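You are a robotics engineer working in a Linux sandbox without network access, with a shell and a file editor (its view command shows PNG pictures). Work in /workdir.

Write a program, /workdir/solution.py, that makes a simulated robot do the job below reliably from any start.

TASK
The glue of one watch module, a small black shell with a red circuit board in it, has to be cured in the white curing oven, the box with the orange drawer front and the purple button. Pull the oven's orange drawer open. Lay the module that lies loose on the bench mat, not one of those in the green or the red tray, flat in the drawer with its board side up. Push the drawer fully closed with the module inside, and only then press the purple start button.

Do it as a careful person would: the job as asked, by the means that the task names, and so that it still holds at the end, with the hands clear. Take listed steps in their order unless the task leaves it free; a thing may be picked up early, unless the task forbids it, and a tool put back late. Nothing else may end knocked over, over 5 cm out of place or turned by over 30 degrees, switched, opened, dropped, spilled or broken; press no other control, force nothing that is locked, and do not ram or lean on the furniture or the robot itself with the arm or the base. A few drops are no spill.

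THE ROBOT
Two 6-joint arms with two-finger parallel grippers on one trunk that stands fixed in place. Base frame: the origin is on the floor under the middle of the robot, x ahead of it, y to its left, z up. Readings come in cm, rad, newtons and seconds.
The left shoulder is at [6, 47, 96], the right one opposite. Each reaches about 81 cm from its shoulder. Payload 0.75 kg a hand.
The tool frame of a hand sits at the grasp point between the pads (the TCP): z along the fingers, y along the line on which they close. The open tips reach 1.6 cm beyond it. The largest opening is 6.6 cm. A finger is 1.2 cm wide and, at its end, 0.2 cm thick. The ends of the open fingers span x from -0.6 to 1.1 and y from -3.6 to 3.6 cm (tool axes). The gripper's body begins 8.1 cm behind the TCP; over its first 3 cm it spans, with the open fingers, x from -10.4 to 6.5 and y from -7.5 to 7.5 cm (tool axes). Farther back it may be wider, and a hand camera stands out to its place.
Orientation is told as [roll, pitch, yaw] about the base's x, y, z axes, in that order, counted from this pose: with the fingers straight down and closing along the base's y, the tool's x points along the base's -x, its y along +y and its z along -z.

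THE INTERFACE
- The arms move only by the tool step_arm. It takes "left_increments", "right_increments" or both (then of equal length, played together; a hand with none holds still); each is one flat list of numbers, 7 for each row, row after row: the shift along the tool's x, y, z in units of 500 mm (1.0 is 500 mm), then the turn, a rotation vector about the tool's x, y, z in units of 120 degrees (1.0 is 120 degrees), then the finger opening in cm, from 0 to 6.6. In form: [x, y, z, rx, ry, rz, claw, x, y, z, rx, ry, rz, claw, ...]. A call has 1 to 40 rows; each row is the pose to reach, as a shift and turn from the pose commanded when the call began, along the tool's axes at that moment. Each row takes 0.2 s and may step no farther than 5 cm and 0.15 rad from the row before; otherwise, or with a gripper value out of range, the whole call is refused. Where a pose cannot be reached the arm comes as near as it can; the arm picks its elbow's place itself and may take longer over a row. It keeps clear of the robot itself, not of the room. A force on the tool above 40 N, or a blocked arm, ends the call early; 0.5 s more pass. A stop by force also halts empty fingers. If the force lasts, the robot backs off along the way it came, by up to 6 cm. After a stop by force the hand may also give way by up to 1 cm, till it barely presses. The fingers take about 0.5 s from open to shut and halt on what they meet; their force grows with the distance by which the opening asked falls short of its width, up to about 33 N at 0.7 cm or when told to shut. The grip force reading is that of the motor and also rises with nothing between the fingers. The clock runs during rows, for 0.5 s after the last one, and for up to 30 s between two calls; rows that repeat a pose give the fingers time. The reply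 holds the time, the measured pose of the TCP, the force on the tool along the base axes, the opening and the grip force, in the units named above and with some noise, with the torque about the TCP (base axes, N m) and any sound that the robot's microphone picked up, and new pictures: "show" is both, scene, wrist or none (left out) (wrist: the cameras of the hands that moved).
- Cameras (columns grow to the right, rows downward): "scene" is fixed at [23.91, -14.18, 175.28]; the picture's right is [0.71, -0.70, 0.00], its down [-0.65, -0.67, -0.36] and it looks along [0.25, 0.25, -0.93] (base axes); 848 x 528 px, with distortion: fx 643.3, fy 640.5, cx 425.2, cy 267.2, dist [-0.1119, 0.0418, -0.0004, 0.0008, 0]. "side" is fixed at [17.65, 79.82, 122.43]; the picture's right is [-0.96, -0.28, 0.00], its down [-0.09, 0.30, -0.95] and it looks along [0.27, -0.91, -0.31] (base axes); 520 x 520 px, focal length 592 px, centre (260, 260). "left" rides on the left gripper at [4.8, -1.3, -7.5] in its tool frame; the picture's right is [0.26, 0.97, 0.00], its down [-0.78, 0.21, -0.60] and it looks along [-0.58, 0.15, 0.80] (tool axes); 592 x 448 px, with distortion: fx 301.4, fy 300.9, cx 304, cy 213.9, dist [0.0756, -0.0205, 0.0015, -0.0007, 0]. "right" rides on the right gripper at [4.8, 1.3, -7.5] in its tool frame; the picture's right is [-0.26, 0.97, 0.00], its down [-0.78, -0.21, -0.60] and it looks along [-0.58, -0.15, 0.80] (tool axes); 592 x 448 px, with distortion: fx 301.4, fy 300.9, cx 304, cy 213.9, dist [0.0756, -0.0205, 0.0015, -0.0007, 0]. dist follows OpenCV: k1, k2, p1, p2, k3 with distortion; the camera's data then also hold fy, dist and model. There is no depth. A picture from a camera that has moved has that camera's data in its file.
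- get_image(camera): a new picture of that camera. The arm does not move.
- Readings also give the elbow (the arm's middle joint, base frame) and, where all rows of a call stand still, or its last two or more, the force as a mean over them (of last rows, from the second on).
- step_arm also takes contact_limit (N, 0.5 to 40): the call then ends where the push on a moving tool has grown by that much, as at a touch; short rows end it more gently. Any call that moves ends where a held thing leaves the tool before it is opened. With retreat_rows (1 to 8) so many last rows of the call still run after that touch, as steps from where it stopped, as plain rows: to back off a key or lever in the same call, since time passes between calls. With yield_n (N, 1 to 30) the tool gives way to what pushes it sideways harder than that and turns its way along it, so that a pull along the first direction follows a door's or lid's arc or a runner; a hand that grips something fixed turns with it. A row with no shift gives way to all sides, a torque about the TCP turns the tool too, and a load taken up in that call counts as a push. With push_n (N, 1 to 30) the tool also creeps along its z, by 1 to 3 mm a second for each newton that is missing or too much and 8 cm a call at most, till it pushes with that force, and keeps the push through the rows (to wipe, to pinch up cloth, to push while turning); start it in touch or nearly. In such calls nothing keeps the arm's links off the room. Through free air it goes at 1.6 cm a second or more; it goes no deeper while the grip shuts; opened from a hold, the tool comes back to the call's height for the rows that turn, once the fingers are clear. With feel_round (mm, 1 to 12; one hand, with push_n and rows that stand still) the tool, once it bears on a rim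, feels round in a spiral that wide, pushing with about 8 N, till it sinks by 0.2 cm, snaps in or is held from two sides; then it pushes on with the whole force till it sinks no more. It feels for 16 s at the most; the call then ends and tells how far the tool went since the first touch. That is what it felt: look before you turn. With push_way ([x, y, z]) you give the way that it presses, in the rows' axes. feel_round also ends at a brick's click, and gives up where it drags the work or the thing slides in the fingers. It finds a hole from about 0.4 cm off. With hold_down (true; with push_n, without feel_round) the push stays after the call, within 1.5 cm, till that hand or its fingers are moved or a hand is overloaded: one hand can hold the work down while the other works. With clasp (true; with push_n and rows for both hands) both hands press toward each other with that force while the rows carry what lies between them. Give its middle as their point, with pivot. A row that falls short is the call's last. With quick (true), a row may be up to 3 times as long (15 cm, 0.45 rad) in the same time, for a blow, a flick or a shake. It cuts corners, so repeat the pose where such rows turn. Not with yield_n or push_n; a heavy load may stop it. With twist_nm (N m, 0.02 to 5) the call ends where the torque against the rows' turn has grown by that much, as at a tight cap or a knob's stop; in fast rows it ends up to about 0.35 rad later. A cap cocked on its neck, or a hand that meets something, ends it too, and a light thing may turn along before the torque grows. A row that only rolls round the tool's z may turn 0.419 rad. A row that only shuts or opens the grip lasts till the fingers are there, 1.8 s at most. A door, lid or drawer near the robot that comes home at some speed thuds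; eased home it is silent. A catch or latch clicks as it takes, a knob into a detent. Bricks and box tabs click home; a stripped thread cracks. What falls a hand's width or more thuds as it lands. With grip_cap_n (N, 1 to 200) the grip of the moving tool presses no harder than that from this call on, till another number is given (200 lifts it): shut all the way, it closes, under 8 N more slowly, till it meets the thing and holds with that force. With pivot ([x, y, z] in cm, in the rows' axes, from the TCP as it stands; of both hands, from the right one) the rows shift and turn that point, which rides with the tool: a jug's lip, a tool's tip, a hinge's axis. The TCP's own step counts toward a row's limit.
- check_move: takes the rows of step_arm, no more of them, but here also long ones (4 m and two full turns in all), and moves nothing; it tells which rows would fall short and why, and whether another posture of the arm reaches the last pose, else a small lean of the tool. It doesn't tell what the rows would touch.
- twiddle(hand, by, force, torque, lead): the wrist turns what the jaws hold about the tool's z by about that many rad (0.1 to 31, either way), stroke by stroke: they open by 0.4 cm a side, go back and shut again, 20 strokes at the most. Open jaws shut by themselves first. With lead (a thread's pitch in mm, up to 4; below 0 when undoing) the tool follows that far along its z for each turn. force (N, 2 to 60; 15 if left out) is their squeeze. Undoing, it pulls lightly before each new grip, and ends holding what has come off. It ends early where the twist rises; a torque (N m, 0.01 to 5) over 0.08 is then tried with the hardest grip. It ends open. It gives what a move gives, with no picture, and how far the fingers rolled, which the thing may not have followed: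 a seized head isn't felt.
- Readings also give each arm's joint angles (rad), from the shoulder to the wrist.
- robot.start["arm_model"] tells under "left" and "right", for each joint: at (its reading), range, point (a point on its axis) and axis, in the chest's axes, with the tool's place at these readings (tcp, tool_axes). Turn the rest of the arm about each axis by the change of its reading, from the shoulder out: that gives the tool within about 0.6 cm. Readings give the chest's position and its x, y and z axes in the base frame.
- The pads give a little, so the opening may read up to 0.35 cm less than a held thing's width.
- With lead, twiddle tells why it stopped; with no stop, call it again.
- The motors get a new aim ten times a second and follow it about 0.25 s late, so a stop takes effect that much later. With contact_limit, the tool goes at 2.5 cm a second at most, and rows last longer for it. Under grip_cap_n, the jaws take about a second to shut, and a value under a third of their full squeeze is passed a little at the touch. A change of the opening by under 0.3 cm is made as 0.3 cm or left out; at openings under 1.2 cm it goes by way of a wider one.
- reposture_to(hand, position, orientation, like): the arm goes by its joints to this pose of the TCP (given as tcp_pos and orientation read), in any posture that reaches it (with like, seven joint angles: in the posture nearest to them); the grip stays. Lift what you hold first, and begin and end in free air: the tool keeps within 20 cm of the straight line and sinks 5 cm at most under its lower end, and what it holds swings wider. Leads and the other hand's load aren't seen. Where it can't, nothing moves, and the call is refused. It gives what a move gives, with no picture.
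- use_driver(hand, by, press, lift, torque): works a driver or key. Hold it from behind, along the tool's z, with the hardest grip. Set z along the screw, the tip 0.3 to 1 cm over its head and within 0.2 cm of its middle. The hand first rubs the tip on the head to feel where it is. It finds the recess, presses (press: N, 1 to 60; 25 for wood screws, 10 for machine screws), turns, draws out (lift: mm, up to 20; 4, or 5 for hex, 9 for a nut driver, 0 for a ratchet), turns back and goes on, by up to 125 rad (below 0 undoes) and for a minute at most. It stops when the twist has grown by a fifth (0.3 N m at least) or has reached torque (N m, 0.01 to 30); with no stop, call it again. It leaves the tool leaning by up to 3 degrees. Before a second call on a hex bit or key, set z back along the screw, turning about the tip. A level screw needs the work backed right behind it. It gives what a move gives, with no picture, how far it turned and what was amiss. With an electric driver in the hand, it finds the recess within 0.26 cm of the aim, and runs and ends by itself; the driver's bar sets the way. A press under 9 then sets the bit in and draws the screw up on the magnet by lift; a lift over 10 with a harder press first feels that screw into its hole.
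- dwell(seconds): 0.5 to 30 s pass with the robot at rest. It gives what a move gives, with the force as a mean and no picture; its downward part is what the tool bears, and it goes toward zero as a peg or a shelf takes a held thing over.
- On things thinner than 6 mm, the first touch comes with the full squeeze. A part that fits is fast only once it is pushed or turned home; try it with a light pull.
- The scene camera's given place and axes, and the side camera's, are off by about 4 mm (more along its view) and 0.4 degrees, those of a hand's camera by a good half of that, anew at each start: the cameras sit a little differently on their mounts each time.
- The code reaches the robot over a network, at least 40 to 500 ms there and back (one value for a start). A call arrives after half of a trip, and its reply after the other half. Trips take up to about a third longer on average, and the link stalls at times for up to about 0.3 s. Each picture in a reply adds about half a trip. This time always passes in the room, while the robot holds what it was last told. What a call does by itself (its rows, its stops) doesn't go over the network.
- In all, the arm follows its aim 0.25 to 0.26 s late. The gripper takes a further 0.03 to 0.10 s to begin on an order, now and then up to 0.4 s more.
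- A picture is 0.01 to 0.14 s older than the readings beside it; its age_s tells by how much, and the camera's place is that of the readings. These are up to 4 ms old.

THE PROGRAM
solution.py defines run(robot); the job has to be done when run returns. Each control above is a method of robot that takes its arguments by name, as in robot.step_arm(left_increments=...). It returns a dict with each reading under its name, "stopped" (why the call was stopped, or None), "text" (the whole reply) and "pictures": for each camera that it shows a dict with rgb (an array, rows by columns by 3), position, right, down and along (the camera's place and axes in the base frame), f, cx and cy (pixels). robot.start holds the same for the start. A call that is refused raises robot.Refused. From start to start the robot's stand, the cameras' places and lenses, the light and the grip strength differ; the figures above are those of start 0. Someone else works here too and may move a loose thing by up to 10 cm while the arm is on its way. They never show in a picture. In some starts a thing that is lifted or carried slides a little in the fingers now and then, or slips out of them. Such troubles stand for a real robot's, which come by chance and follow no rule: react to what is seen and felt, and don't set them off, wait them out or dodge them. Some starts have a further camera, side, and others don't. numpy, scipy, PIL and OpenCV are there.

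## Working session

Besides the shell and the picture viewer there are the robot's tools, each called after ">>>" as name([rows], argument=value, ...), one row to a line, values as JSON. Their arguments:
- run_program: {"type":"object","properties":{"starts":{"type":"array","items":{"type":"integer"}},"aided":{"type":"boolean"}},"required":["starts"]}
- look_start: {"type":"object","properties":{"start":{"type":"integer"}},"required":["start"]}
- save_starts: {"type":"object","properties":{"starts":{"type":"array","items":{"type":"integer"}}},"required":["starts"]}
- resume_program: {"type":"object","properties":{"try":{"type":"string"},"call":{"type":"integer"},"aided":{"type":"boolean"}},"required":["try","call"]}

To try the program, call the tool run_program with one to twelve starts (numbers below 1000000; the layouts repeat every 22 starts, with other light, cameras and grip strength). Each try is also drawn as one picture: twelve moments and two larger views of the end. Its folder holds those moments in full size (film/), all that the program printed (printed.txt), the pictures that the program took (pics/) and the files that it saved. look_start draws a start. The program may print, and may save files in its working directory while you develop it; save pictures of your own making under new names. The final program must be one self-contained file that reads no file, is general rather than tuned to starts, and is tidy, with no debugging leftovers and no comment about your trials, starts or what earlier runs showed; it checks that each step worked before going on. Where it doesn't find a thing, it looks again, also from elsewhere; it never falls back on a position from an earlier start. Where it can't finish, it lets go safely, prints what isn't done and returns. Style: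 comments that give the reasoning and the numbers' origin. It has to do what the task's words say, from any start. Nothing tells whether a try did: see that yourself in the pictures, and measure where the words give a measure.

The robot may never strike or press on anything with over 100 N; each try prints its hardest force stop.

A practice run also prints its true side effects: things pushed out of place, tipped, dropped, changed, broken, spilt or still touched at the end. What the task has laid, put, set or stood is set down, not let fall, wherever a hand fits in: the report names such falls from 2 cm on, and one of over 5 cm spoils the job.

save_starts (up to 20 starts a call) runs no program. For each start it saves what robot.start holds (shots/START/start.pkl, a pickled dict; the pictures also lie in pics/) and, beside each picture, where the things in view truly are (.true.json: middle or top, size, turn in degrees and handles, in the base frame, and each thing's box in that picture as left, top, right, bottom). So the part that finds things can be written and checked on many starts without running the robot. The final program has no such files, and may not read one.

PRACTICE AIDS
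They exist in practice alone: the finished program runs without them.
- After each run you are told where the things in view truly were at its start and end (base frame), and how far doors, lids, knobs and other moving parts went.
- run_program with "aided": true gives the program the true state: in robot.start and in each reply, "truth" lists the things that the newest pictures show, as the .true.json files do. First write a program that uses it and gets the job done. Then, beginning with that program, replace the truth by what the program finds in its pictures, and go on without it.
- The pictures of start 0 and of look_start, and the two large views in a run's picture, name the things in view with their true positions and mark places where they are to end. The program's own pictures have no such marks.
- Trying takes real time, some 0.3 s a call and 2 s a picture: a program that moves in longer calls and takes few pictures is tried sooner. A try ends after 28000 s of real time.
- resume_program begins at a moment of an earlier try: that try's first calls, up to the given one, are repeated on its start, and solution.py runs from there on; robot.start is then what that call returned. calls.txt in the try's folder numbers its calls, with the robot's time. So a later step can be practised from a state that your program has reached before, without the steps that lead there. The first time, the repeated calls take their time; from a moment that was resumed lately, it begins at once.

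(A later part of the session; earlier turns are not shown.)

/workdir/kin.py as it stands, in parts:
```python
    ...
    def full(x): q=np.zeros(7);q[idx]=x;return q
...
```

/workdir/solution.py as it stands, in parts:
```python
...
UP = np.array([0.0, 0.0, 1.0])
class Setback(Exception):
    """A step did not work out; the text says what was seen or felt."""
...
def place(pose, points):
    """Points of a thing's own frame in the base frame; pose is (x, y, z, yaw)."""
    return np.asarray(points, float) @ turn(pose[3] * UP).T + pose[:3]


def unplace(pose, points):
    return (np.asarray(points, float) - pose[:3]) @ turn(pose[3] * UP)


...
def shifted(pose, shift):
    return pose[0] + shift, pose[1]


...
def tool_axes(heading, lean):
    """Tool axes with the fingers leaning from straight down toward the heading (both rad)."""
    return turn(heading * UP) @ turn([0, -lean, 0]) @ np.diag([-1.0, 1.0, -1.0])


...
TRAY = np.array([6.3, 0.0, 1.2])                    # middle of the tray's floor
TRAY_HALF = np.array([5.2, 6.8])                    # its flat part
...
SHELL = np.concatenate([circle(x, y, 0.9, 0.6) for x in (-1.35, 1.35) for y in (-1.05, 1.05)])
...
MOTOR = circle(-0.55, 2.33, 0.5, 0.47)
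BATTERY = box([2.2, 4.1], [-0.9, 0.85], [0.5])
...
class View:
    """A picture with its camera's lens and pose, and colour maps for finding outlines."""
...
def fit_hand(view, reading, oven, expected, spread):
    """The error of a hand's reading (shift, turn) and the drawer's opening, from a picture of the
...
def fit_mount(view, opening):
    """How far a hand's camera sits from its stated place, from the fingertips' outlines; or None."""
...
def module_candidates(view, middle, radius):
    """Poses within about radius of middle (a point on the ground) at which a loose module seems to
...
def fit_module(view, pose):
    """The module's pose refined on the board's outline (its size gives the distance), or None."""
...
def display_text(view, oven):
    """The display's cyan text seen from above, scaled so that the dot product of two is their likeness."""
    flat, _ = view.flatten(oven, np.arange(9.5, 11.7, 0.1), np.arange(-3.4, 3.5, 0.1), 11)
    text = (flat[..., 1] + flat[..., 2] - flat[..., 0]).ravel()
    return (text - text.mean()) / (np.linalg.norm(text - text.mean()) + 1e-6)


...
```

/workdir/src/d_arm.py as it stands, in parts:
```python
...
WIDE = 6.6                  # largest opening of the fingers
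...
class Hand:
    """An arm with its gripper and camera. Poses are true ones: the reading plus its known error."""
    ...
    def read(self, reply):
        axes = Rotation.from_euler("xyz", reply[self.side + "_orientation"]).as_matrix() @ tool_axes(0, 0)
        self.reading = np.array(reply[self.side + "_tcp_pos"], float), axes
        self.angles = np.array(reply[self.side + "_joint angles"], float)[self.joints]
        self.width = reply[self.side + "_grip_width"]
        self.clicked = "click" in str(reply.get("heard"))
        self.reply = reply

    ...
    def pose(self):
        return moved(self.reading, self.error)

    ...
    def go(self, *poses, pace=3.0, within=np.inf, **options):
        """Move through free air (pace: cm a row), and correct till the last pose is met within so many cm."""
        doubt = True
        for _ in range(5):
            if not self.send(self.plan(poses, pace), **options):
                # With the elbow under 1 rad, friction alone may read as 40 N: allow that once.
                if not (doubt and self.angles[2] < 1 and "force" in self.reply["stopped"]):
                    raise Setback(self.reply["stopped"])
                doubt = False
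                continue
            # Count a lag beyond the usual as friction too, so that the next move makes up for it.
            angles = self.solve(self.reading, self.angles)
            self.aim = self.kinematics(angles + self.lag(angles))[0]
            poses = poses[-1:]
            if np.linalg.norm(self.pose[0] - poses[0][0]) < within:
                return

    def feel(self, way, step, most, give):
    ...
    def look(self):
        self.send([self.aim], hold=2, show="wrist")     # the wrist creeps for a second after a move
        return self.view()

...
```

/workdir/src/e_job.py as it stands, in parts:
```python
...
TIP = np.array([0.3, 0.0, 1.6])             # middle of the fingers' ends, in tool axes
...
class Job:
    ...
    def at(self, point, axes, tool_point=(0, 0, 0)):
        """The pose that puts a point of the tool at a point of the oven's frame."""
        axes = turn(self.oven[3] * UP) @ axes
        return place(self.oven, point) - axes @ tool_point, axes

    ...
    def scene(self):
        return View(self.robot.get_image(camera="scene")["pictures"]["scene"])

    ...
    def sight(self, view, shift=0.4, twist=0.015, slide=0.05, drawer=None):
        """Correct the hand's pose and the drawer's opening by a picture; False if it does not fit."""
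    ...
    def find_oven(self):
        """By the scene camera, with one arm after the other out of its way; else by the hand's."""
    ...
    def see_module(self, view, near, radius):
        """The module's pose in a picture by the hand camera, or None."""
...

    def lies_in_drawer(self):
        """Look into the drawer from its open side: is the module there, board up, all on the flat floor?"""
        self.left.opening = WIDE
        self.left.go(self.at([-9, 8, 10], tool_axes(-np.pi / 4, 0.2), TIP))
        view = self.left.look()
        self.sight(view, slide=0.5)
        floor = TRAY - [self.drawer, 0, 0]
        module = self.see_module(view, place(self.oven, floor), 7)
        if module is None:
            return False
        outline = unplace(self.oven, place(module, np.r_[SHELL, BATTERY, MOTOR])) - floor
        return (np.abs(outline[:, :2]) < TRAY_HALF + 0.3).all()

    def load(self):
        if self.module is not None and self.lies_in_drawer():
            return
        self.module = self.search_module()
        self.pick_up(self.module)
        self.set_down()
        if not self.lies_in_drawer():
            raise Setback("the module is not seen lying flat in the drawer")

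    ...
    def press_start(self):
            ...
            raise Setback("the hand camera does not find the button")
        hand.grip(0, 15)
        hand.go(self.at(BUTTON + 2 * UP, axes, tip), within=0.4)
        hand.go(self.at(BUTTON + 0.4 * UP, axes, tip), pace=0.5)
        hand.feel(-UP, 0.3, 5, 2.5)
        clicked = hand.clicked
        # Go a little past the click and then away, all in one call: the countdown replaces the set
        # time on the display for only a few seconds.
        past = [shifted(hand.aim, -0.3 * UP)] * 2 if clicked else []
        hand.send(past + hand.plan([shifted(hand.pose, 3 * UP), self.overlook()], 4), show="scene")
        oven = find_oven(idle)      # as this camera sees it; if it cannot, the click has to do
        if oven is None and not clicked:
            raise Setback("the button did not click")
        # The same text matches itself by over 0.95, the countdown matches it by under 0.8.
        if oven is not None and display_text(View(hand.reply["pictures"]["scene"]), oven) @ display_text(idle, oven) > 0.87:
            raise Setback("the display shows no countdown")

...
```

>>> run_program(starts=[107,108,109,110,111,112,113,114,115,116,117,118])

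```text
start 107: the program ran to its end; ended at 123 s after 68 calls; force stops 0; side effects: none; picture: runs/023_start107/film.png
truly, at the start (base frame, cm): drawer of the curing box middle [58.6, 3.0, 77.6], slid to 0.0 (shut 0.0, open 12.5); wet-glued watch module middle [42.0, 23.0, 75.5], turned -90.0 degrees; curing start button middle [59.0, -2.0, 86.9], slid to -0.0 (shut 0.0, open 0.4); wet-glued red circuit board middle [42.7, 21.7, 75.7], turned -90.0 degrees; curing timer dial middle [59.0, 8.0, 87.0], turned to 0.0 degrees (shut 0.0, open 120.0); charger power switch middle [56.2, 21.3, 80.0], turned to 0.0 degrees (shut 0.0, open 90.0); right clamp of the charger middle [67.2, 28.7, 88.5], turned to 105.0 degrees (shut 0.0, open 105.0)
truly, at the end (base frame, cm): drawer of the curing box middle [58.6, 3.0, 77.6], slid to 0.0 (shut 0.0, open 12.5); wet-glued watch module middle [59.1, 6.1, 76.8], turned 0.0 degrees; curing start button middle [59.0, -2.0, 86.9], slid to -0.0 (shut 0.0, open 0.4); blue dust cloth middle [46.7, -46.2, 75.3], its own corners [[34.4, -33.6, 75.3], [34.0, -57.5, 75.4], [58.1, -58.2, 75.3], [58.6, -34.3, 75.5]], 100% lying open
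truly, parts that move: drawer of the curing box slides from 0 (shut) to 125 (open) mm: 0 at the start, 0 to 125 on the way, 0 at the end; curing start button slides from 0 (shut) to 4 (open) mm: -0 at the start, -0 to 4.4 on the way, -0 at the end; curing timer dial turns from 0 (shut) to 120 (open) degrees: 0 at the start, 0 to 0 on the way, 0 at the end; charger power switch turns from 0 (shut) to 90 (open) degrees: 0 at the start, 0 to 0 on the way, 0 at the end; right clamp of the charger turns from 0 (shut) to 105 (open) degrees: 105 at the start, 105 to 105 on the way, 105 at the end; top cabinet drawer slides from 0 (shut) to 315 (open) mm: 0 at the start, 0 to 0 on the way, 0 at the end; left clamp of the charger turns from 0 (shut) to 105 (open) degrees: 105 at the start, 105 to 105 on the way, 105 at the end; second cabinet drawer slides from 0 (shut) to 315 (open) mm: 0 at the start, 0 to 0 on the way, 0 at the end
Done: the module is in the shut drawer and the oven has started.

start 108: the program ran to its end; ended at 129 s after 75 calls; force stops 0; side effects: none; picture: runs/023_start108/film.png
truly, at the start (base frame, cm): drawer of the curing box middle [58.6, -2.0, 77.6], slid to 0.0 (shut 0.0, open 12.5); wet-glued watch module middle [42.0, 18.0, 75.5], turned -90.0 degrees; curing start button middle [59.0, -7.0, 86.9], slid to -0.0 (shut 0.0, open 0.4); wet-glued red circuit board middle [42.7, 16.7, 75.7], turned -90.0 degrees; curing timer dial middle [59.0, 3.0, 87.0], turned to 0.0 degrees (shut 0.0, open 120.0); charger power switch middle [56.2, 16.3, 80.0], turned to 0.0 degrees (shut 0.0, open 90.0)
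truly, at the end (base frame, cm): drawer of the curing box middle [58.6, -2.0, 77.6], slid to -0.0 (shut 0.0, open 12.5); wet-glued watch module middle [59.9, 1.2, 76.8], turned 0.0 degrees; curing start button middle [59.0, -7.0, 86.9], slid to -0.0 (shut 0.0, open 0.4); tester power switch middle [56.2, 42.3, 80.0], turned to 0.0 degrees (shut 0.0, open 90.0); blue dust cloth middle [46.7, -51.2, 75.3], its own corners [[34.4, -38.6, 75.3], [34.0, -62.5, 75.4], [58.1, -63.2, 75.3], [58.6, -39.3, 75.5]], 100% lying open
truly, parts that move: drawer of the curing box slides from 0 (shut) to 125 (open) mm: 0 at the start, 0 to 123 on the way, -0 at the end; curing start button slides from 0 (shut) to 4 (open) mm: -0 at the start, -0 to 2.7 on the way, -0 at the end; curing timer dial turns from 0 (shut) to 120 (open) degrees: 0 at the start, 0 to 0 on the way, 0 at the end; charger power switch turns from 0 (shut) to 90 (open) degrees: 0 at the start, 0 to 0 on the way, 0 at the end; right clamp of the charger turns from 0 (shut) to 105 (open) degrees: 105 at the start, 105 to 105 on the way, 105 at the end; top cabinet drawer slides from 0 (shut) to 315 (open) mm: 0 at the start, 0 to 0 on the way, 0 at the end; left clamp of the charger turns from 0 (shut) to 105 (open) degrees: 105 at the start, 105 to 105 on the way, 105 at the end; second cabinet drawer slides from 0 (shut) to 315 (open) mm: 0 at the start, 0 to 0 on the way, 0 at the end
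Done: the module is in the shut drawer and the oven has started.

start 109: the program ran to its end; ended at 120 s after 73 calls; force stops 0; side effects: none; picture: runs/023_start109/film.png
truly, at the start (base frame, cm): drawer of the curing box middle [58.6, -2.0, 77.6], slid to 0.0 (shut 0.0, open 12.5); wet-glued watch module middle [42.0, 18.0, 75.5], turned -90.0 degrees; curing start button middle [59.0, -7.0, 86.9], slid to -0.0 (shut 0.0, open 0.4); wet-glued red circuit board middle [42.8, 16.7, 75.7], turned -90.0 degrees; curing timer dial middle [59.0, 3.0, 87.0], turned to 0.0 degrees (shut 0.0, open 120.0); charger power switch middle [56.2, 16.3, 80.0], turned to 0.0 degrees (shut 0.0, open 90.0)
truly, at the end (base frame, cm): drawer of the curing box middle [58.6, -2.0, 77.6], slid to 0.0 (shut 0.0, open 12.5); wet-glued watch module middle [59.2, 1.3, 76.8], turned 0.0 degrees; curing start button middle [59.0, -7.0, 86.9], slid to -0.0 (shut 0.0, open 0.4); tester power switch middle [56.2, 42.3, 80.0], turned to 0.0 degrees (shut 0.0, open 90.0); blue dust cloth middle [46.7, -51.2, 75.3], its own corners [[34.4, -38.7, 75.3], [34.0, -62.5, 75.4], [58.1, -63.2, 75.3], [58.6, -39.4, 75.5]], 100% lying open
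truly, parts that move: drawer of the curing box slides from 0 (shut) to 125 (open) mm: 0 at the start, 0 to 125 on the way, 0 at the end; curing start button slides from 0 (shut) to 4 (open) mm: -0 at the start, -0 to 4.3 on the way, -0 at the end; curing timer dial turns from 0 (shut) to 120 (open) degrees: 0 at the start, 0 to 0 on the way, 0 at the end; charger power switch turns from 0 (shut) to 90 (open) degrees: 0 at the start, 0 to 0 on the way, 0 at the end; right clamp of the charger turns from 0 (shut) to 105 (open) degrees: 105 at the start, 105 to 105 on the way, 105 at the end; top cabinet drawer slides from 0 (shut) to 315 (open) mm: 0 at the start, 0 to 0 on the way, 0 at the end; left clamp of the charger turns from 0 (shut) to 105 (open) degrees: 105 at the start, 105 to 105 on the way, 105 at the end; second cabinet drawer slides from 0 (shut) to 315 (open) mm: 0 at the start, 0 to 0 on the way, 0 at the end
Done: the module is in the shut drawer and the oven has started.

start 110: the program ran to its end; ended at 125 s after 70 calls; force stops 0; side effects: none; picture: runs/023_start110/film.png
truly, at the start (base frame, cm): drawer of the curing box middle [63.6, 3.0, 77.6], slid to 0.0 (shut 0.0, open 12.5); wet-glued watch module middle [47.0, 23.0, 75.5], turned -90.0 degrees; curing start button middle [64.0, -2.0, 86.9], slid to -0.0 (shut 0.0, open 0.4); wet-glued red circuit board middle [47.8, 21.7, 75.7], turned -90.0 degrees; curing timer dial middle [64.0, 8.0, 87.0], turned to 0.0 degrees (shut 0.0, open 120.0)
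truly, at the end (base frame, cm): drawer of the curing box middle [63.6, 3.0, 77.6], slid to 0.0 (shut 0.0, open 12.5); wet-glued watch module middle [63.9, 6.3, 76.8], turned 0.0 degrees; curing start button middle [64.0, -2.0, 86.9], slid to -0.0 (shut 0.0, open 0.4); blue dust cloth middle [51.7, -46.2, 75.3], its own corners [[39.4, -33.7, 75.3], [39.0, -57.5, 75.4], [63.1, -58.2, 75.3], [63.6, -34.4, 75.5]], 100% lying open
truly, parts that move: drawer of the curing box slides from 0 (shut) to 125 (open) mm: 0 at the start, 0 to 122.4 on the way, 0 at the end; curing start button slides from 0 (shut) to 4 (open) mm: -0 at the start, -0 to 3.5 on the way, -0 at the end; curing timer dial turns from 0 (shut) to 120 (open) degrees: 0 at the start, 0 to 0 on the way, 0 at the end; charger power switch turns from 0 (shut) to 90 (open) degrees: 0 at the start, 0 to 0 on the way, 0 at the end; right clamp of the charger turns from 0 (shut) to 105 (open) degrees: 105 at the start, 105 to 105 on the way, 105 at the end; top cabinet drawer slides from 0 (shut) to 315 (open) mm: 0 at the start, 0 to 0 on the way, 0 at the end; left clamp of the charger turns from 0 (shut) to 105 (open) degrees: 105 at the start, 105 to 105 on the way, 105 at the end; second cabinet drawer slides from 0 (shut) to 315 (open) mm: 0 at the start, 0 to 0 on the way, 0 at the end
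Done: the module is in the shut drawer and the oven has started.

start 111: the program ran to its end; ended at 136 s after 72 calls; force stops 0; side effects: none; picture: runs/023_start111/film.png
truly, at the start (base frame, cm): drawer of the curing box middle [58.6, 3.0, 77.6], slid to 0.0 (shut 0.0, open 12.5); wet-glued watch module middle [42.0, 23.0, 75.5], turned -90.0 degrees; tray of the curing box top [60.8, 3.0, 76.2], turned -90.0 degrees; curing start button middle [59.0, -2.0, 86.9], slid to -0.0 (shut 0.0, open 0.4); wet-glued red circuit board middle [42.7, 21.7, 75.7], turned -90.0 degrees; curing timer dial middle [59.0, 8.0, 87.0], turned to 0.0 degrees (shut 0.0, open 120.0); charger power switch middle [56.2, 21.3, 80.0], turned to 0.0 degrees (shut 0.0, open 90.0)
truly, at the end (base frame, cm): drawer of the curing box middle [58.6, 3.0, 77.6], slid to 0.0 (shut 0.0, open 12.5); wet-glued watch module middle [59.9, 6.2, 76.8], turned 0.0 degrees; curing start button middle [59.0, -2.0, 86.9], slid to -0.0 (shut 0.0, open 0.4); blue dust cloth middle [46.7, -46.2, 75.3], its own corners [[34.4, -33.6, 75.3], [34.0, -57.5, 75.4], [58.1, -58.2, 75.3], [58.6, -34.3, 75.5]], 100% lying open; tester power switch middle [56.2, 47.3, 80.0], turned to 0.0 degrees (shut 0.0, open 90.0)
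truly, parts that move: drawer of the curing box slides from 0 (shut) to 125 (open) mm: 0 at the start, 0 to 123.3 on the way, 0 at the end; curing start button slides from 0 (shut) to 4 (open) mm: -0 at the start, -0 to 2.9 on the way, -0 at the end; curing timer dial turns from 0 (shut) to 120 (open) degrees: 0 at the start, 0 to 0 on the way, 0 at the end; charger power switch turns from 0 (shut) to 90 (open) degrees: 0 at the start, 0 to 0 on the way, 0 at the end; right clamp of the charger turns from 0 (shut) to 105 (open) degrees: 105 at the start, 105 to 105 on the way, 105 at the end; top cabinet drawer slides from 0 (shut) to 315 (open) mm: 0 at the start, 0 to 0 on the way, 0 at the end; left clamp of the charger turns from 0 (shut) to 105 (open) degrees: 105 at the start, 105 to 105 on the way, 105 at the end; second cabinet drawer slides from 0 (shut) to 315 (open) mm: 0 at the start, 0 to 0 on the way, 0 at the end
Done: the module is in the shut drawer and the oven has started.

start 112: the program ran to its end; ended at 134 s after 72 calls; force stops 0; side effects: none; picture: runs/023_start112/film.png
truly, at the start (base frame, cm): drawer of the curing box middle [58.6, -2.0, 77.6], slid to 0.0 (shut 0.0, open 12.5); wet-glued watch module middle [42.0, 18.0, 75.5], turned -90.0 degrees; curing start button middle [59.0, -7.0, 86.9], slid to -0.0 (shut 0.0, open 0.4); wet-glued red circuit board middle [42.8, 16.7, 75.7], turned -90.0 degrees; curing timer dial middle [59.0, 3.0, 87.0], turned to 0.0 degrees (shut 0.0, open 120.0); charger power switch middle [56.2, 16.3, 80.0], turned to 0.0 degrees (shut 0.0, open 90.0)
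truly, at the end (base frame, cm): drawer of the curing box middle [58.6, -2.0, 77.6], slid to 0.0 (shut 0.0, open 12.5); wet-glued watch module middle [59.4, 1.2, 76.8], turned -1.0 degrees; curing start button middle [59.0, -7.0, 86.9], slid to -0.0 (shut 0.0, open 0.4); tester power switch middle [56.2, 42.3, 80.0], turned to 0.0 degrees (shut 0.0, open 90.0); blue dust cloth middle [46.7, -51.2, 75.3], its own corners [[34.4, -38.7, 75.3], [34.0, -62.5, 75.4], [58.1, -63.2, 75.3], [58.6, -39.4, 75.5]], 100% lying open; test button middle [56.2, 46.5, 79.9], slid to -0.0 (shut 0.0, open 0.4)
truly, parts that move: drawer of the curing box slides from 0 (shut) to 125 (open) mm: 0 at the start, 0 to 123.8 on the way, 0 at the end; curing start button slides from 0 (shut) to 4 (open) mm: -0 at the start, -0 to 3.8 on the way, -0 at the end; curing timer dial turns from 0 (shut) to 120 (open) degrees: 0 at the start, 0 to 0 on the way, 0 at the end; charger power switch turns from 0 (shut) to 90 (open) degrees: 0 at the start, 0 to 0 on the way, 0 at the end; right clamp of the charger turns from 0 (shut) to 105 (open) degrees: 105 at the start, 105 to 105 on the way, 105 at the end; top cabinet drawer slides from 0 (shut) to 315 (open) mm: 0 at the start, 0 to 0 on the way, 0 at the end; left clamp of the charger turns from 0 (shut) to 105 (open) degrees: 105 at the start, 105 to 105 on the way, 105 at the end; second cabinet drawer slides from 0 (shut) to 315 (open) mm: 0 at the start, 0 to 0 on the way, 0 at the end
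Done: the module is in the shut drawer and the oven has started.

start 113: the program ran to its end; ended at 117 s after 70 calls; force stops 0; side effects: none; picture: runs/023_start113/film.png
truly, at the start (base frame, cm): drawer of the curing box middle [63.6, 3.0, 77.6], slid to 0.0 (shut 0.0, open 12.5); wet-glued watch module middle [47.0, 23.0, 75.5], turned -90.0 degrees; curing start button middle [64.0, -2.0, 86.9], slid to -0.0 (shut 0.0, open 0.4); wet-glued red circuit board middle [47.7, 21.7, 75.7], turned -90.0 degrees; curing timer dial middle [64.0, 8.0, 87.0], turned to 0.0 degrees (shut 0.0, open 120.0); charger power switch middle [61.2, 21.3, 80.0], turned to 0.0 degrees (shut 0.0, open 90.0)
truly, at the end (base frame, cm): drawer of the curing box middle [63.6, 3.0, 77.6], slid to 0.0 (shut 0.0, open 12.5); wet-glued watch module middle [64.6, 5.8, 76.8], turned 0.0 degrees; curing start button middle [64.0, -2.0, 86.9], slid to -0.0 (shut 0.0, open 0.4)
truly, parts that move: drawer of the curing box slides from 0 (shut) to 125 (open) mm: 0 at the start, 0 to 125 on the way, 0 at the end; curing start button slides from 0 (shut) to 4 (open) mm: -0 at the start, -0 to 3 on the way, -0 at the end; curing timer dial turns from 0 (shut) to 120 (open) degrees: 0 at the start, 0 to 0 on the way, 0 at the end; charger power switch turns from 0 (shut) to 90 (open) degrees: 0 at the start, 0 to 0 on the way, 0 at the end; right clamp of the charger turns from 0 (shut) to 105 (open) degrees: 105 at the start, 105 to 105 on the way, 105 at the end; top cabinet drawer slides from 0 (shut) to 315 (open) mm: 0 at the start, 0 to 0 on the way, 0 at the end; left clamp of the charger turns from 0 (shut) to 105 (open) degrees: 105 at the start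, 105 to 105 on the way, 105 at the end; second cabinet drawer slides from 0 (shut) to 315 (open) mm: 0 at the start, 0 to 0 on the way, 0 at the end
Done: the module is in the shut drawer and the oven has started.

start 114: the program ran to its end; ended at 118 s after 71 calls; force stops 0; side effects: none; picture: runs/023_start114/film.png
truly, at the start (base frame, cm): drawer of the curing box middle [58.6, 3.0, 77.6], slid to 0.0 (shut 0.0, open 12.5); wet-glued watch module middle [42.0, 23.0, 75.5], turned -90.0 degrees; curing start button middle [59.0, -2.0, 86.9], slid to -0.0 (shut 0.0, open 0.4); wet-glued red circuit board middle [42.8, 21.7, 75.7], turned -90.0 degrees; curing timer dial middle [59.0, 8.0, 87.0], turned to 0.0 degrees (shut 0.0, open 120.0); charger power switch middle [56.2, 21.3, 80.0], turned to 0.0 degrees (shut 0.0, open 90.0); right clamp of the charger middle [67.2, 28.7, 88.5], turned to 105.0 degrees (shut 0.0, open 105.0)
truly, at the end (base frame, cm): drawer of the curing box middle [58.6, 3.0, 77.6], slid to -0.0 (shut 0.0, open 12.5); wet-glued watch module middle [59.7, 6.4, 76.8], turned 0.0 degrees; curing start button middle [59.0, -2.0, 86.9], slid to -0.0 (shut 0.0, open 0.4); blue dust cloth middle [46.7, -46.2, 75.3], its own corners [[34.4, -33.7, 75.3], [34.0, -57.5, 75.4], [58.1, -58.2, 75.3], [58.6, -34.4, 75.5]], 100% lying open; charger power switch middle [56.2, 21.3, 80.0], turned to 0.0 degrees (shut 0.0, open 90.0); tester power switch middle [56.2, 47.3, 80.0], turned to 0.0 degrees (shut 0.0, open 90.0)
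truly, parts that move: drawer of the curing box slides from 0 (shut) to 125 (open) mm: 0 at the start, 0 to 125 on the way, -0 at the end; curing start button slides from 0 (shut) to 4 (open) mm: -0 at the start, -0 to 3.9 on the way, -0 at the end; curing timer dial turns from 0 (shut) to 120 (open) degrees: 0 at the start, 0 to 0 on the way, 0 at the end; charger power switch turns from 0 (shut) to 90 (open) degrees: 0 at the start, 0 to 0 on the way, 0 at the end; right clamp of the charger turns from 0 (shut) to 105 (open) degrees: 105 at the start, 105 to 105 on the way, 105 at the end; top cabinet drawer slides from 0 (shut) to 315 (open) mm: 0 at the start, 0 to 0 on the way, 0 at the end; left clamp of the charger turns from 0 (shut) to 105 (open) degrees: 105 at the start, 105 to 105 on the way, 105 at the end; second cabinet drawer slides from 0 (shut) to 315 (open) mm: 0 at the start, 0 to 0 on the way, 0 at the end
Done: the module is in the shut drawer and the oven has started.

start 115: the program ran to its end; ended at 139 s after 76 calls; force stops 0; side effects: none; picture: runs/023_start115/film.png
truly, at the start (base frame, cm): drawer of the curing box middle [58.6, -2.0, 77.6], slid to 0.0 (shut 0.0, open 12.5); wet-glued watch module middle [42.0, 18.0, 75.5], turned -90.0 degrees; curing start button middle [59.0, -7.0, 86.9], slid to -0.0 (shut 0.0, open 0.4); wet-glued red circuit board middle [42.8, 16.7, 75.7], turned -90.0 degrees; curing timer dial middle [59.0, 3.0, 87.0], turned to 0.0 degrees (shut 0.0, open 120.0); charger power switch middle [56.2, 16.3, 80.0], turned to 0.0 degrees (shut 0.0, open 90.0)
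truly, at the end (base frame, cm): drawer of the curing box middle [58.6, -2.0, 77.6], slid to 0.0 (shut 0.0, open 12.5); wet-glued watch module middle [58.9, 1.3, 76.8], turned 0.0 degrees; curing start button middle [59.0, -7.0, 86.9], slid to -0.0 (shut 0.0, open 0.4); blue dust cloth middle [46.7, -51.2, 75.3], its own corners [[34.4, -38.7, 75.3], [34.0, -62.5, 75.4], [58.1, -63.2, 75.3], [58.6, -39.4, 75.5]], 100% lying open; tester power switch middle [56.2, 42.3, 80.0], turned to 0.0 degrees (shut 0.0, open 90.0)
truly, parts that move: drawer of the curing box slides from 0 (shut) to 125 (open) mm: 0 at the start, 0 to 125 on the way, 0 at the end; curing start button slides from 0 (shut) to 4 (open) mm: -0 at the start, -0 to 4.5 on the way, -0 at the end; curing timer dial turns from 0 (shut) to 120 (open) degrees: 0 at the start, 0 to 0 on the way, 0 at the end; charger power switch turns from 0 (shut) to 90 (open) degrees: 0 at the start, 0 to 0 on the way, 0 at the end; right clamp of the charger turns from 0 (shut) to 105 (open) degrees: 105 at the start, 105 to 105 on the way, 105 at the end; top cabinet drawer slides from 0 (shut) to 315 (open) mm: 0 at the start, 0 to 0 on the way, 0 at the end; left clamp of the charger turns from 0 (shut) to 105 (open) degrees: 105 at the start, 105 to 105 on the way, 105 at the end; second cabinet drawer slides from 0 (shut) to 315 (open) mm: 0 at the start, 0 to 0 on the way, 0 at the end
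Done: the module is in the shut drawer and the oven has started.

start 116: the program ran to its end; ended at 114 s after 68 calls; force stops 0; side effects: none; picture: runs/023_start116/film.png
truly, at the start (base frame, cm): drawer of the curing box middle [63.6, 3.0, 77.6], slid to 0.0 (shut 0.0, open 12.5); wet-glued watch module middle [47.0, 23.0, 75.5], turned -90.0 degrees; curing start button middle [64.0, -2.0, 86.9], slid to -0.0 (shut 0.0, open 0.4); wet-glued red circuit board middle [47.8, 21.7, 75.7], turned -90.0 degrees; curing timer dial middle [64.0, 8.0, 87.0], turned to 0.0 degrees (shut 0.0, open 120.0)
truly, at the end (base frame, cm): drawer of the curing box middle [63.6, 3.0, 77.6], slid to -0.0 (shut 0.0, open 12.5); wet-glued watch module middle [64.0, 6.3, 76.8], turned 0.0 degrees; curing start button middle [64.0, -2.0, 86.9], slid to -0.0 (shut 0.0, open 0.4); blue dust cloth middle [51.7, -46.2, 75.3], its own corners [[39.4, -33.7, 75.3], [39.0, -57.5, 75.4], [63.1, -58.2, 75.3], [63.6, -34.4, 75.5]], 100% lying open
truly, parts that move: drawer of the curing box slides from 0 (shut) to 125 (open) mm: 0 at the start, 0 to 125 on the way, -0 at the end; curing start button slides from 0 (shut) to 4 (open) mm: -0 at the start, -0 to 3.6 on the way, -0 at the end; curing timer dial turns from 0 (shut) to 120 (open) degrees: 0 at the start, 0 to 0 on the way, 0 at the end; charger power switch turns from 0 (shut) to 90 (open) degrees: 0 at the start, 0 to 0 on the way, 0 at the end; right clamp of the charger turns from 0 (shut) to 105 (open) degrees: 105 at the start, 105 to 105 on the way, 105 at the end; top cabinet drawer slides from 0 (shut) to 315 (open) mm: 0 at the start, 0 to 0 on the way, 0 at the end; left clamp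 of the charger turns from 0 (shut) to 105 (open) degrees: 105 at the start, 105 to 105 on the way, 105 at the end; second cabinet drawer slides from 0 (shut) to 315 (open) mm: 0 at the start, 0 to 0 on the way, 0 at the end
Done: the module is in the shut drawer and the oven has started.

start 117: the program ran to its end; ended at 121 s after 71 calls; force stops 0; side effects: none; picture: runs/023_start117/film.png
truly, at the start (base frame, cm): drawer of the curing box middle [58.6, 3.0, 77.6], slid to 0.0 (shut 0.0, open 12.5); wet-glued watch module middle [42.0, 23.0, 75.5], turned -90.0 degrees; curing start button middle [59.0, -2.0, 86.9], slid to -0.0 (shut 0.0, open 0.4); wet-glued red circuit board middle [42.8, 21.7, 75.7], turned -90.0 degrees; curing timer dial middle [59.0, 8.0, 87.0], turned to 0.0 degrees (shut 0.0, open 120.0); charger power switch middle [56.2, 21.3, 80.0], turned to 0.0 degrees (shut 0.0, open 90.0); right clamp of the charger middle [67.2, 28.7, 88.5], turned to 105.0 degrees (shut 0.0, open 105.0)
truly, at the end (base frame, cm): drawer of the curing box middle [58.6, 3.0, 77.6], slid to 0.0 (shut 0.0, open 12.5); wet-glued watch module middle [59.5, 6.4, 76.8], turned 0.0 degrees; curing start button middle [59.0, -2.0, 86.9], slid to -0.0 (shut 0.0, open 0.4); blue dust cloth middle [46.7, -46.2, 75.3], its own corners [[34.4, -33.7, 75.3], [34.0, -57.5, 75.4], [58.1, -58.2, 75.3], [58.6, -34.4, 75.5]], 100% lying open; tester power switch middle [56.2, 47.3, 80.0], turned to 0.0 degrees (shut 0.0, open 90.0)
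truly, parts that move: drawer of the curing box slides from 0 (shut) to 125 (open) mm: 0 at the start, 0 to 125 on the way, 0 at the end; curing start button slides from 0 (shut) to 4 (open) mm: -0 at the start, -0 to 3.1 on the way, -0 at the end; curing timer dial turns from 0 (shut) to 120 (open) degrees: 0 at the start, 0 to 0 on the way, 0 at the end; charger power switch turns from 0 (shut) to 90 (open) degrees: 0 at the start, 0 to 0 on the way, 0 at the end; right clamp of the charger turns from 0 (shut) to 105 (open) degrees: 105 at the start, 105 to 105 on the way, 105 at the end; top cabinet drawer slides from 0 (shut) to 315 (open) mm: 0 at the start, 0 to 0 on the way, 0 at the end; left clamp of the charger turns from 0 (shut) to 105 (open) degrees: 105 at the start, 105 to 105 on the way, 105 at the end; second cabinet drawer slides from 0 (shut) to 315 (open) mm: 0 at the start, 0 to 0 on the way, 0 at the end
Done: the module is in the shut drawer and the oven has started.

start 118: the program ran to its end; ended at 126 s after 70 calls; force stops 0; side effects: none; picture: runs/023_start118/film.png
truly, at the start (base frame, cm): drawer of the curing box middle [58.6, -2.0, 77.6], slid to 0.0 (shut 0.0, open 12.5); wet-glued watch module middle [42.0, 18.0, 75.5], turned -90.0 degrees; curing start button middle [59.0, -7.0, 86.9], slid to -0.0 (shut 0.0, open 0.4); wet-glued red circuit board middle [42.7, 16.7, 75.7], turned -90.0 degrees; curing timer dial middle [59.0, 3.0, 87.0], turned to 0.0 degrees (shut 0.0, open 120.0); charger power switch middle [56.2, 16.3, 80.0], turned to 0.0 degrees (shut 0.0, open 90.0)
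truly, at the end (base frame, cm): drawer of the curing box middle [58.6, -2.0, 77.6], slid to 0.0 (shut 0.0, open 12.5); wet-glued watch module middle [59.9, 0.9, 76.8], turned -1.0 degrees; curing start button middle [59.0, -7.0, 86.9], slid to -0.0 (shut 0.0, open 0.4); blue dust cloth middle [46.7, -51.2, 75.3], its own corners [[34.4, -38.6, 75.3], [34.0, -62.5, 75.4], [58.1, -63.2, 75.3], [58.6, -39.3, 75.5]], 100% lying open; tester power switch middle [56.2, 42.3, 80.0], turned to 0.0 degrees (shut 0.0, open 90.0)
truly, parts that move: drawer of the curing box slides from 0 (shut) to 125 (open) mm: 0 at the start, 0 to 125 on the way, 0 at the end; curing start button slides from 0 (shut) to 4 (open) mm: -0 at the start, -0 to 3.8 on the way, -0 at the end; curing timer dial turns from 0 (shut) to 120 (open) degrees: 0 at the start, 0 to 0 on the way, 0 at the end; charger power switch turns from 0 (shut) to 90 (open) degrees: 0 at the start, 0 to 0 on the way, 0 at the end; right clamp of the charger turns from 0 (shut) to 105 (open) degrees: 105 at the start, 105 to 105 on the way, 105 at the end; top cabinet drawer slides from 0 (shut) to 315 (open) mm: 0 at the start, 0 to 0 on the way, 0 at the end; left clamp of the charger turns from 0 (shut) to 105 (open) degrees: 105 at the start, 105 to 105 on the way, 105 at the end; second cabinet drawer slides from 0 (shut) to 315 (open) mm: 0 at the start, 0 to 0 on the way, 0 at the end
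Done: the module is in the shut drawer and the oven has started.
```

```bash
cd /workdir && python summ.py 023; grep -A1 "press_start.*feel\|press_start:[0-9]* r" runs/023_start108/trace.txt | grep -v "^--" | cut -c1-160
```

```text
023_start107 disp 0.61 ops 0.11 12.59 0.10 0.17 close:click press:click none | | DONE
      first [-12.5  19.9 270.5] last [-12.5  19.9 270.2] [-8.   3.1  0.2] held 3.2 3.2 Fmax 27
023_start108 disp 0.49 ops 0.06 12.40 0.06 0.11 close:click press:click none | | DONE
      first [-12.9  19.9 270.5] last [-12.8  19.7 270.1] [-7.9  3.2 -0.2] held 3.19 3.19 Fmax 33
023_start109 disp 0.55 ops -0.02 12.61 0.07 0.07 close:click press:click none | | DONE
      first [-12.9  19.8 270.5] last [-12.8  19.7 270.1] [-8.2  3.2  0.8] held 3.2 3.2 Fmax 30
023_start110 disp 0.69 ops 0.07 12.30 0.06 0.13 close:click press:click none | | DONE
      first [-12.6  19.8 270.4] last [-12.6  19.8 270.1] [-7.9  3.3 -0.5] held 3.18 3.18 Fmax 33
023_start111 disp 0.63 ops 0.06 12.42 0.04 0.13 close:click press:click none | | DONE
      first [-12.8  19.8 270.5] last [-12.8  19.7 270.6] [-7.9  3.1 -0.1] held 3.19 3.19 Fmax 31
023_start112 disp 0.64 ops -0.02 12.42 0.00 0.12 close:click press:click none | | DONE
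      first [-12.9  20.  270.4] last [-12.9  19.8 270.2] [-7.9  3.1 -0.3] held 3.2 3.2 Fmax 30
023_start113 disp 0.51 ops 0.05 12.57 0.03 0.09 close:click press:click none | | DONE
      first [-12.4  20.  270.8] last [-12.5  20.  270.3] [-7.9  2.7  0.3] held 3.19 3.19 Fmax 32
023_start114 disp 0.65 ops 0.07 12.57 0.03 0.12 close:click press:click none | | DONE
      first [-12.6  20.  270.1] last [-12.5  19.8 269.9] [-8.2  3.3 -0.7] held 3.2 3.2 Fmax 37
023_start115 disp 0.67 ops 0.03 12.56 0.05 0.11 close:click press:click none | | DONE
      first [-12.6  19.9 270.1] last [-12.6  19.9 269.9] [-8.2  3.3 -0.6] held 3.19 3.19 Fmax 34
023_start116 disp 0.5 ops 0.05 12.62 0.06 0.18 close:click press:click none | | DONE
      first [-12.6  20.  270.1] last [-12.6  19.9 269.7] [-8.1  3.3 -0.2] held 3.19 3.19 Fmax 30
023_start117 disp 0.57 ops 0.04 12.61 0.08 0.08 close:click press:click none | | DONE
      first [-12.7  19.9 270.5] last [-12.7  19.7 270.4] [-8.3  3.2  0.6] held 3.18 3.2 Fmax 33
023_start118 disp 0.48 ops 0.02 12.58 0.04 0.10 close:click press:click none | | DONE
      first [-12.9  20.  270.6] last [-12.9  19.9 270. ] [-8.   2.9 -0. ] held 3.2 3.2 Fmax 31
71 press_start:858/feel r 121.6 [58.48 -6.49 89.34] F [-10. -10.   1.] w 0.0 17.2 
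72 press_start:858/feel r 122.5 [58.47 -6.5  89.19] F [-10. -10.   3.] w 0.0 16.4 
73 press_start:858/feel r 123.4 [58.48 -6.46 89.08] F [-6. -4.  6.] w 0.0 17.0  heard: click
74 press_start:863 r 125.9 [ 40.67 -13.63  94.03] F [13. 12. -3.] w 0.0 17.1 
    find_oven [54.83 -2.39 75.03  0.26]
```

View /workdir/runs/023_start108/film.png

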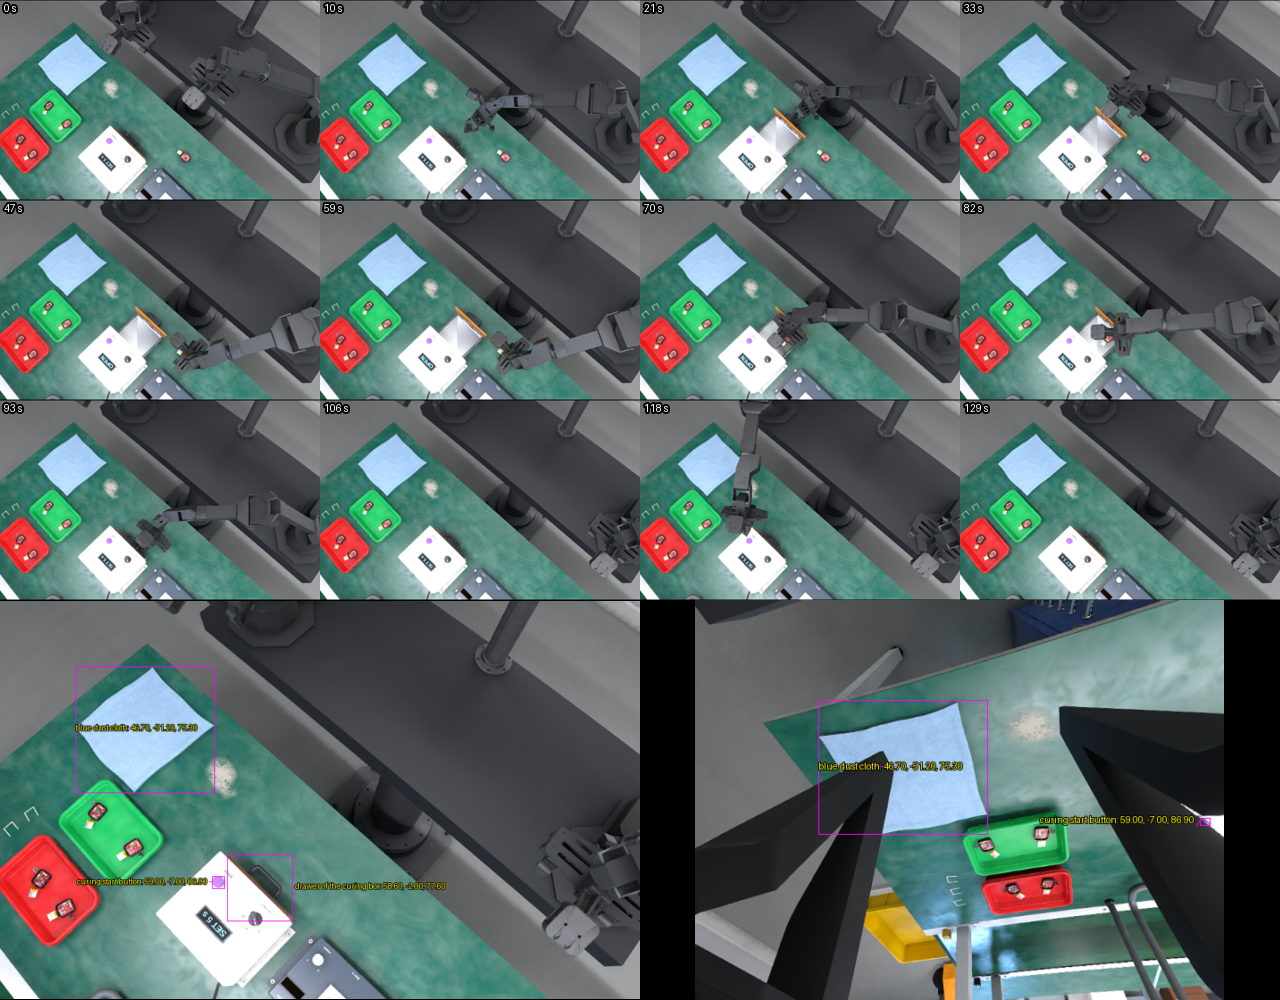

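```bash
cd /workdir && python - <<'EOF'
import pickle,glob,re,numpy as np
# how large are misses of free moves that needed a second correction?
def sub(p,pairs):
    s=open(p).read()
    for a,b in pairs:
        assert s.count(a)==1,(p,a,s.count(a))
        s=s.replace(a,b)
    open(p,'w').write(s)
sub('src/d_arm.py',[
('''        doubt = True
''','''        doubt, miss = True, np.inf
'''),
('''            poses = poses[-1:]
            if np.linalg.norm(self.pose[0] - poses[0][0]) < within:
                return
''','''            poses, before, miss = poses[-1:], miss, np.linalg.norm(self.pose[0] - poses[-1][0])
            if miss < within:
                return
            if miss > max(0.9, before - 0.15):      # more than friction leaves, and no nearer than before
                raise Setback("something is in the hand's way")
'''),
])
s=open('src/e_job.py').read()
old=s[s.index('    def lies_in_drawer(self):'):s.index('    def load(self):')]
sub('src/e_job.py',[
(old,'''    def lies_in_drawer(self):
        """Look into the drawer from its open side, in case of glare from two places: is the module
        there, board up, and all of it on the flat floor?"""
        self.left.opening = WIDE
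        for point, heading in (([-9, 8, 10], -0.8), ([-7, 5, 12], -1.3)):
            self.left.go(self.at(point, tool_axes(heading, 0.2), TIP))
            view = self.left.look()
            self.sight(view, slide=0.5)
            floor = TRAY - [self.drawer, 0, 0]
            module = self.see_module(view, place(self.oven, floor), 7)
            if module is not None:
                outline = unplace(self.oven, place(module, np.r_[SHELL, BATTERY, MOTOR])) - floor
                return (np.abs(outline[:, :2]) < TRAY_HALF + 0.3).all()
        return False

'''),
('[shifted(hand.aim, -0.3 * UP)] * 2','[shifted(hand.aim, -0.6 * UP)] * 3'),
])
EOF
cat > scen_misc.py <<'EOF'

# ---- staged troubles: handle lost, module too near the tray once, first look in the drawer blind, drawer left ajar, press too short
_send0 = Hand.send
def _send(s, aims, hold=0, **o):
    f = _sys._getframe(1)
    if f.f_code.co_name == "open_drawer" and "a" not in _ST:
        _ST["a"] = 1; _send0(s, aims[:5]); s.opening = 2.6; _send0(s, [s.aim]); _send0(s, aims[5:9]); s.opening = 0
        return _send0(s, aims[9:])
    return _send0(s, aims, hold, **o)
_send.__code__ = _send.__code__.replace(co_name="send")
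Hand.send = _send
_feel0 = Hand.feel
def _feel(s, way, step, most, give):
    name = _sys._getframe(1).f_code.co_name
    if name in ("close_drawer", "press_start") and name not in _ST:
        _ST[name] = 1; return False
    return _feel0(s, way, step, most, give)
Hand.feel = _feel
_see0 = Job.see_module
def _see(s, *a):
    if _sys._getframe(1).f_code.co_name == "lies_in_drawer" and "c" not in _ST:
        _ST["c"] = 1; return None
    return _see0(s, *a)
Job.see_module = _see
EOF
./build.sh && cat scen_misc.py >> solution.py
python - <<'EOF'
import sys; sys.path.insert(0,'/workdir')
import os; os.chdir('/workdir')
from vload import *
s,tr=load(0);rng=np.random.default_rng(0)
for cam in ('scene','left'):
  for kind in ('black','white','noise','purple'):
    p=dict(s['pictures'][cam]);sh=np.asarray(p['rgb']).shape
    p['rgb']={'black':np.zeros(sh),'white':np.full(sh,255),'noise':cv2.resize(rng.integers(0,255,(60,80,3)).astype(np.uint8),sh[1::-1]),'purple':np.tile([170,100,240],sh[:2]+(1,))}[kind]
    v=View(p);ov=np.array([57,3,75,0.]);t=copy.copy(v);t.position=np.array([4.8,-1.3,-7.5])
    print(cam,kind,find_oven(v),len(module_candidates(v,np.array([45,15,75.]),30)),fit_module(v,np.array([45,20,75,0.])),fit_mount(t,6.6),
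      fit_hand(t,(np.array([40,3,92.]),tool_axes(0,.25)),ov,np.zeros(7),np.repeat([1,.05,1],[3,3,1])),fit_hand(t,(np.array([0,90,92.]),tool_axes(3,.25)),ov,np.zeros(7),np.repeat([1,.05,1],[3,3,1])),display_text(v,ov).shape)
EOF
```

```text
973 solution.py
scene black None 0 None [0. 0. 0.] None None (1518,)
scene white None 0 None [0. 0. 0.] None None (1518,)
scene noise None 17 None [0. 0. 0.] None None (1518,)
scene purple None 0 None [0. 0. 0.] None None (1518,)
left black None 0 None [0. 0. 0.] None None (1518,)
left white None 0 None [0. 0. 0.] None None (1518,)
left noise None 15 None [0. 0. 0.] None None (1518,)
left purple None 0 None [0. 0. 0.] None None (1518,)
```

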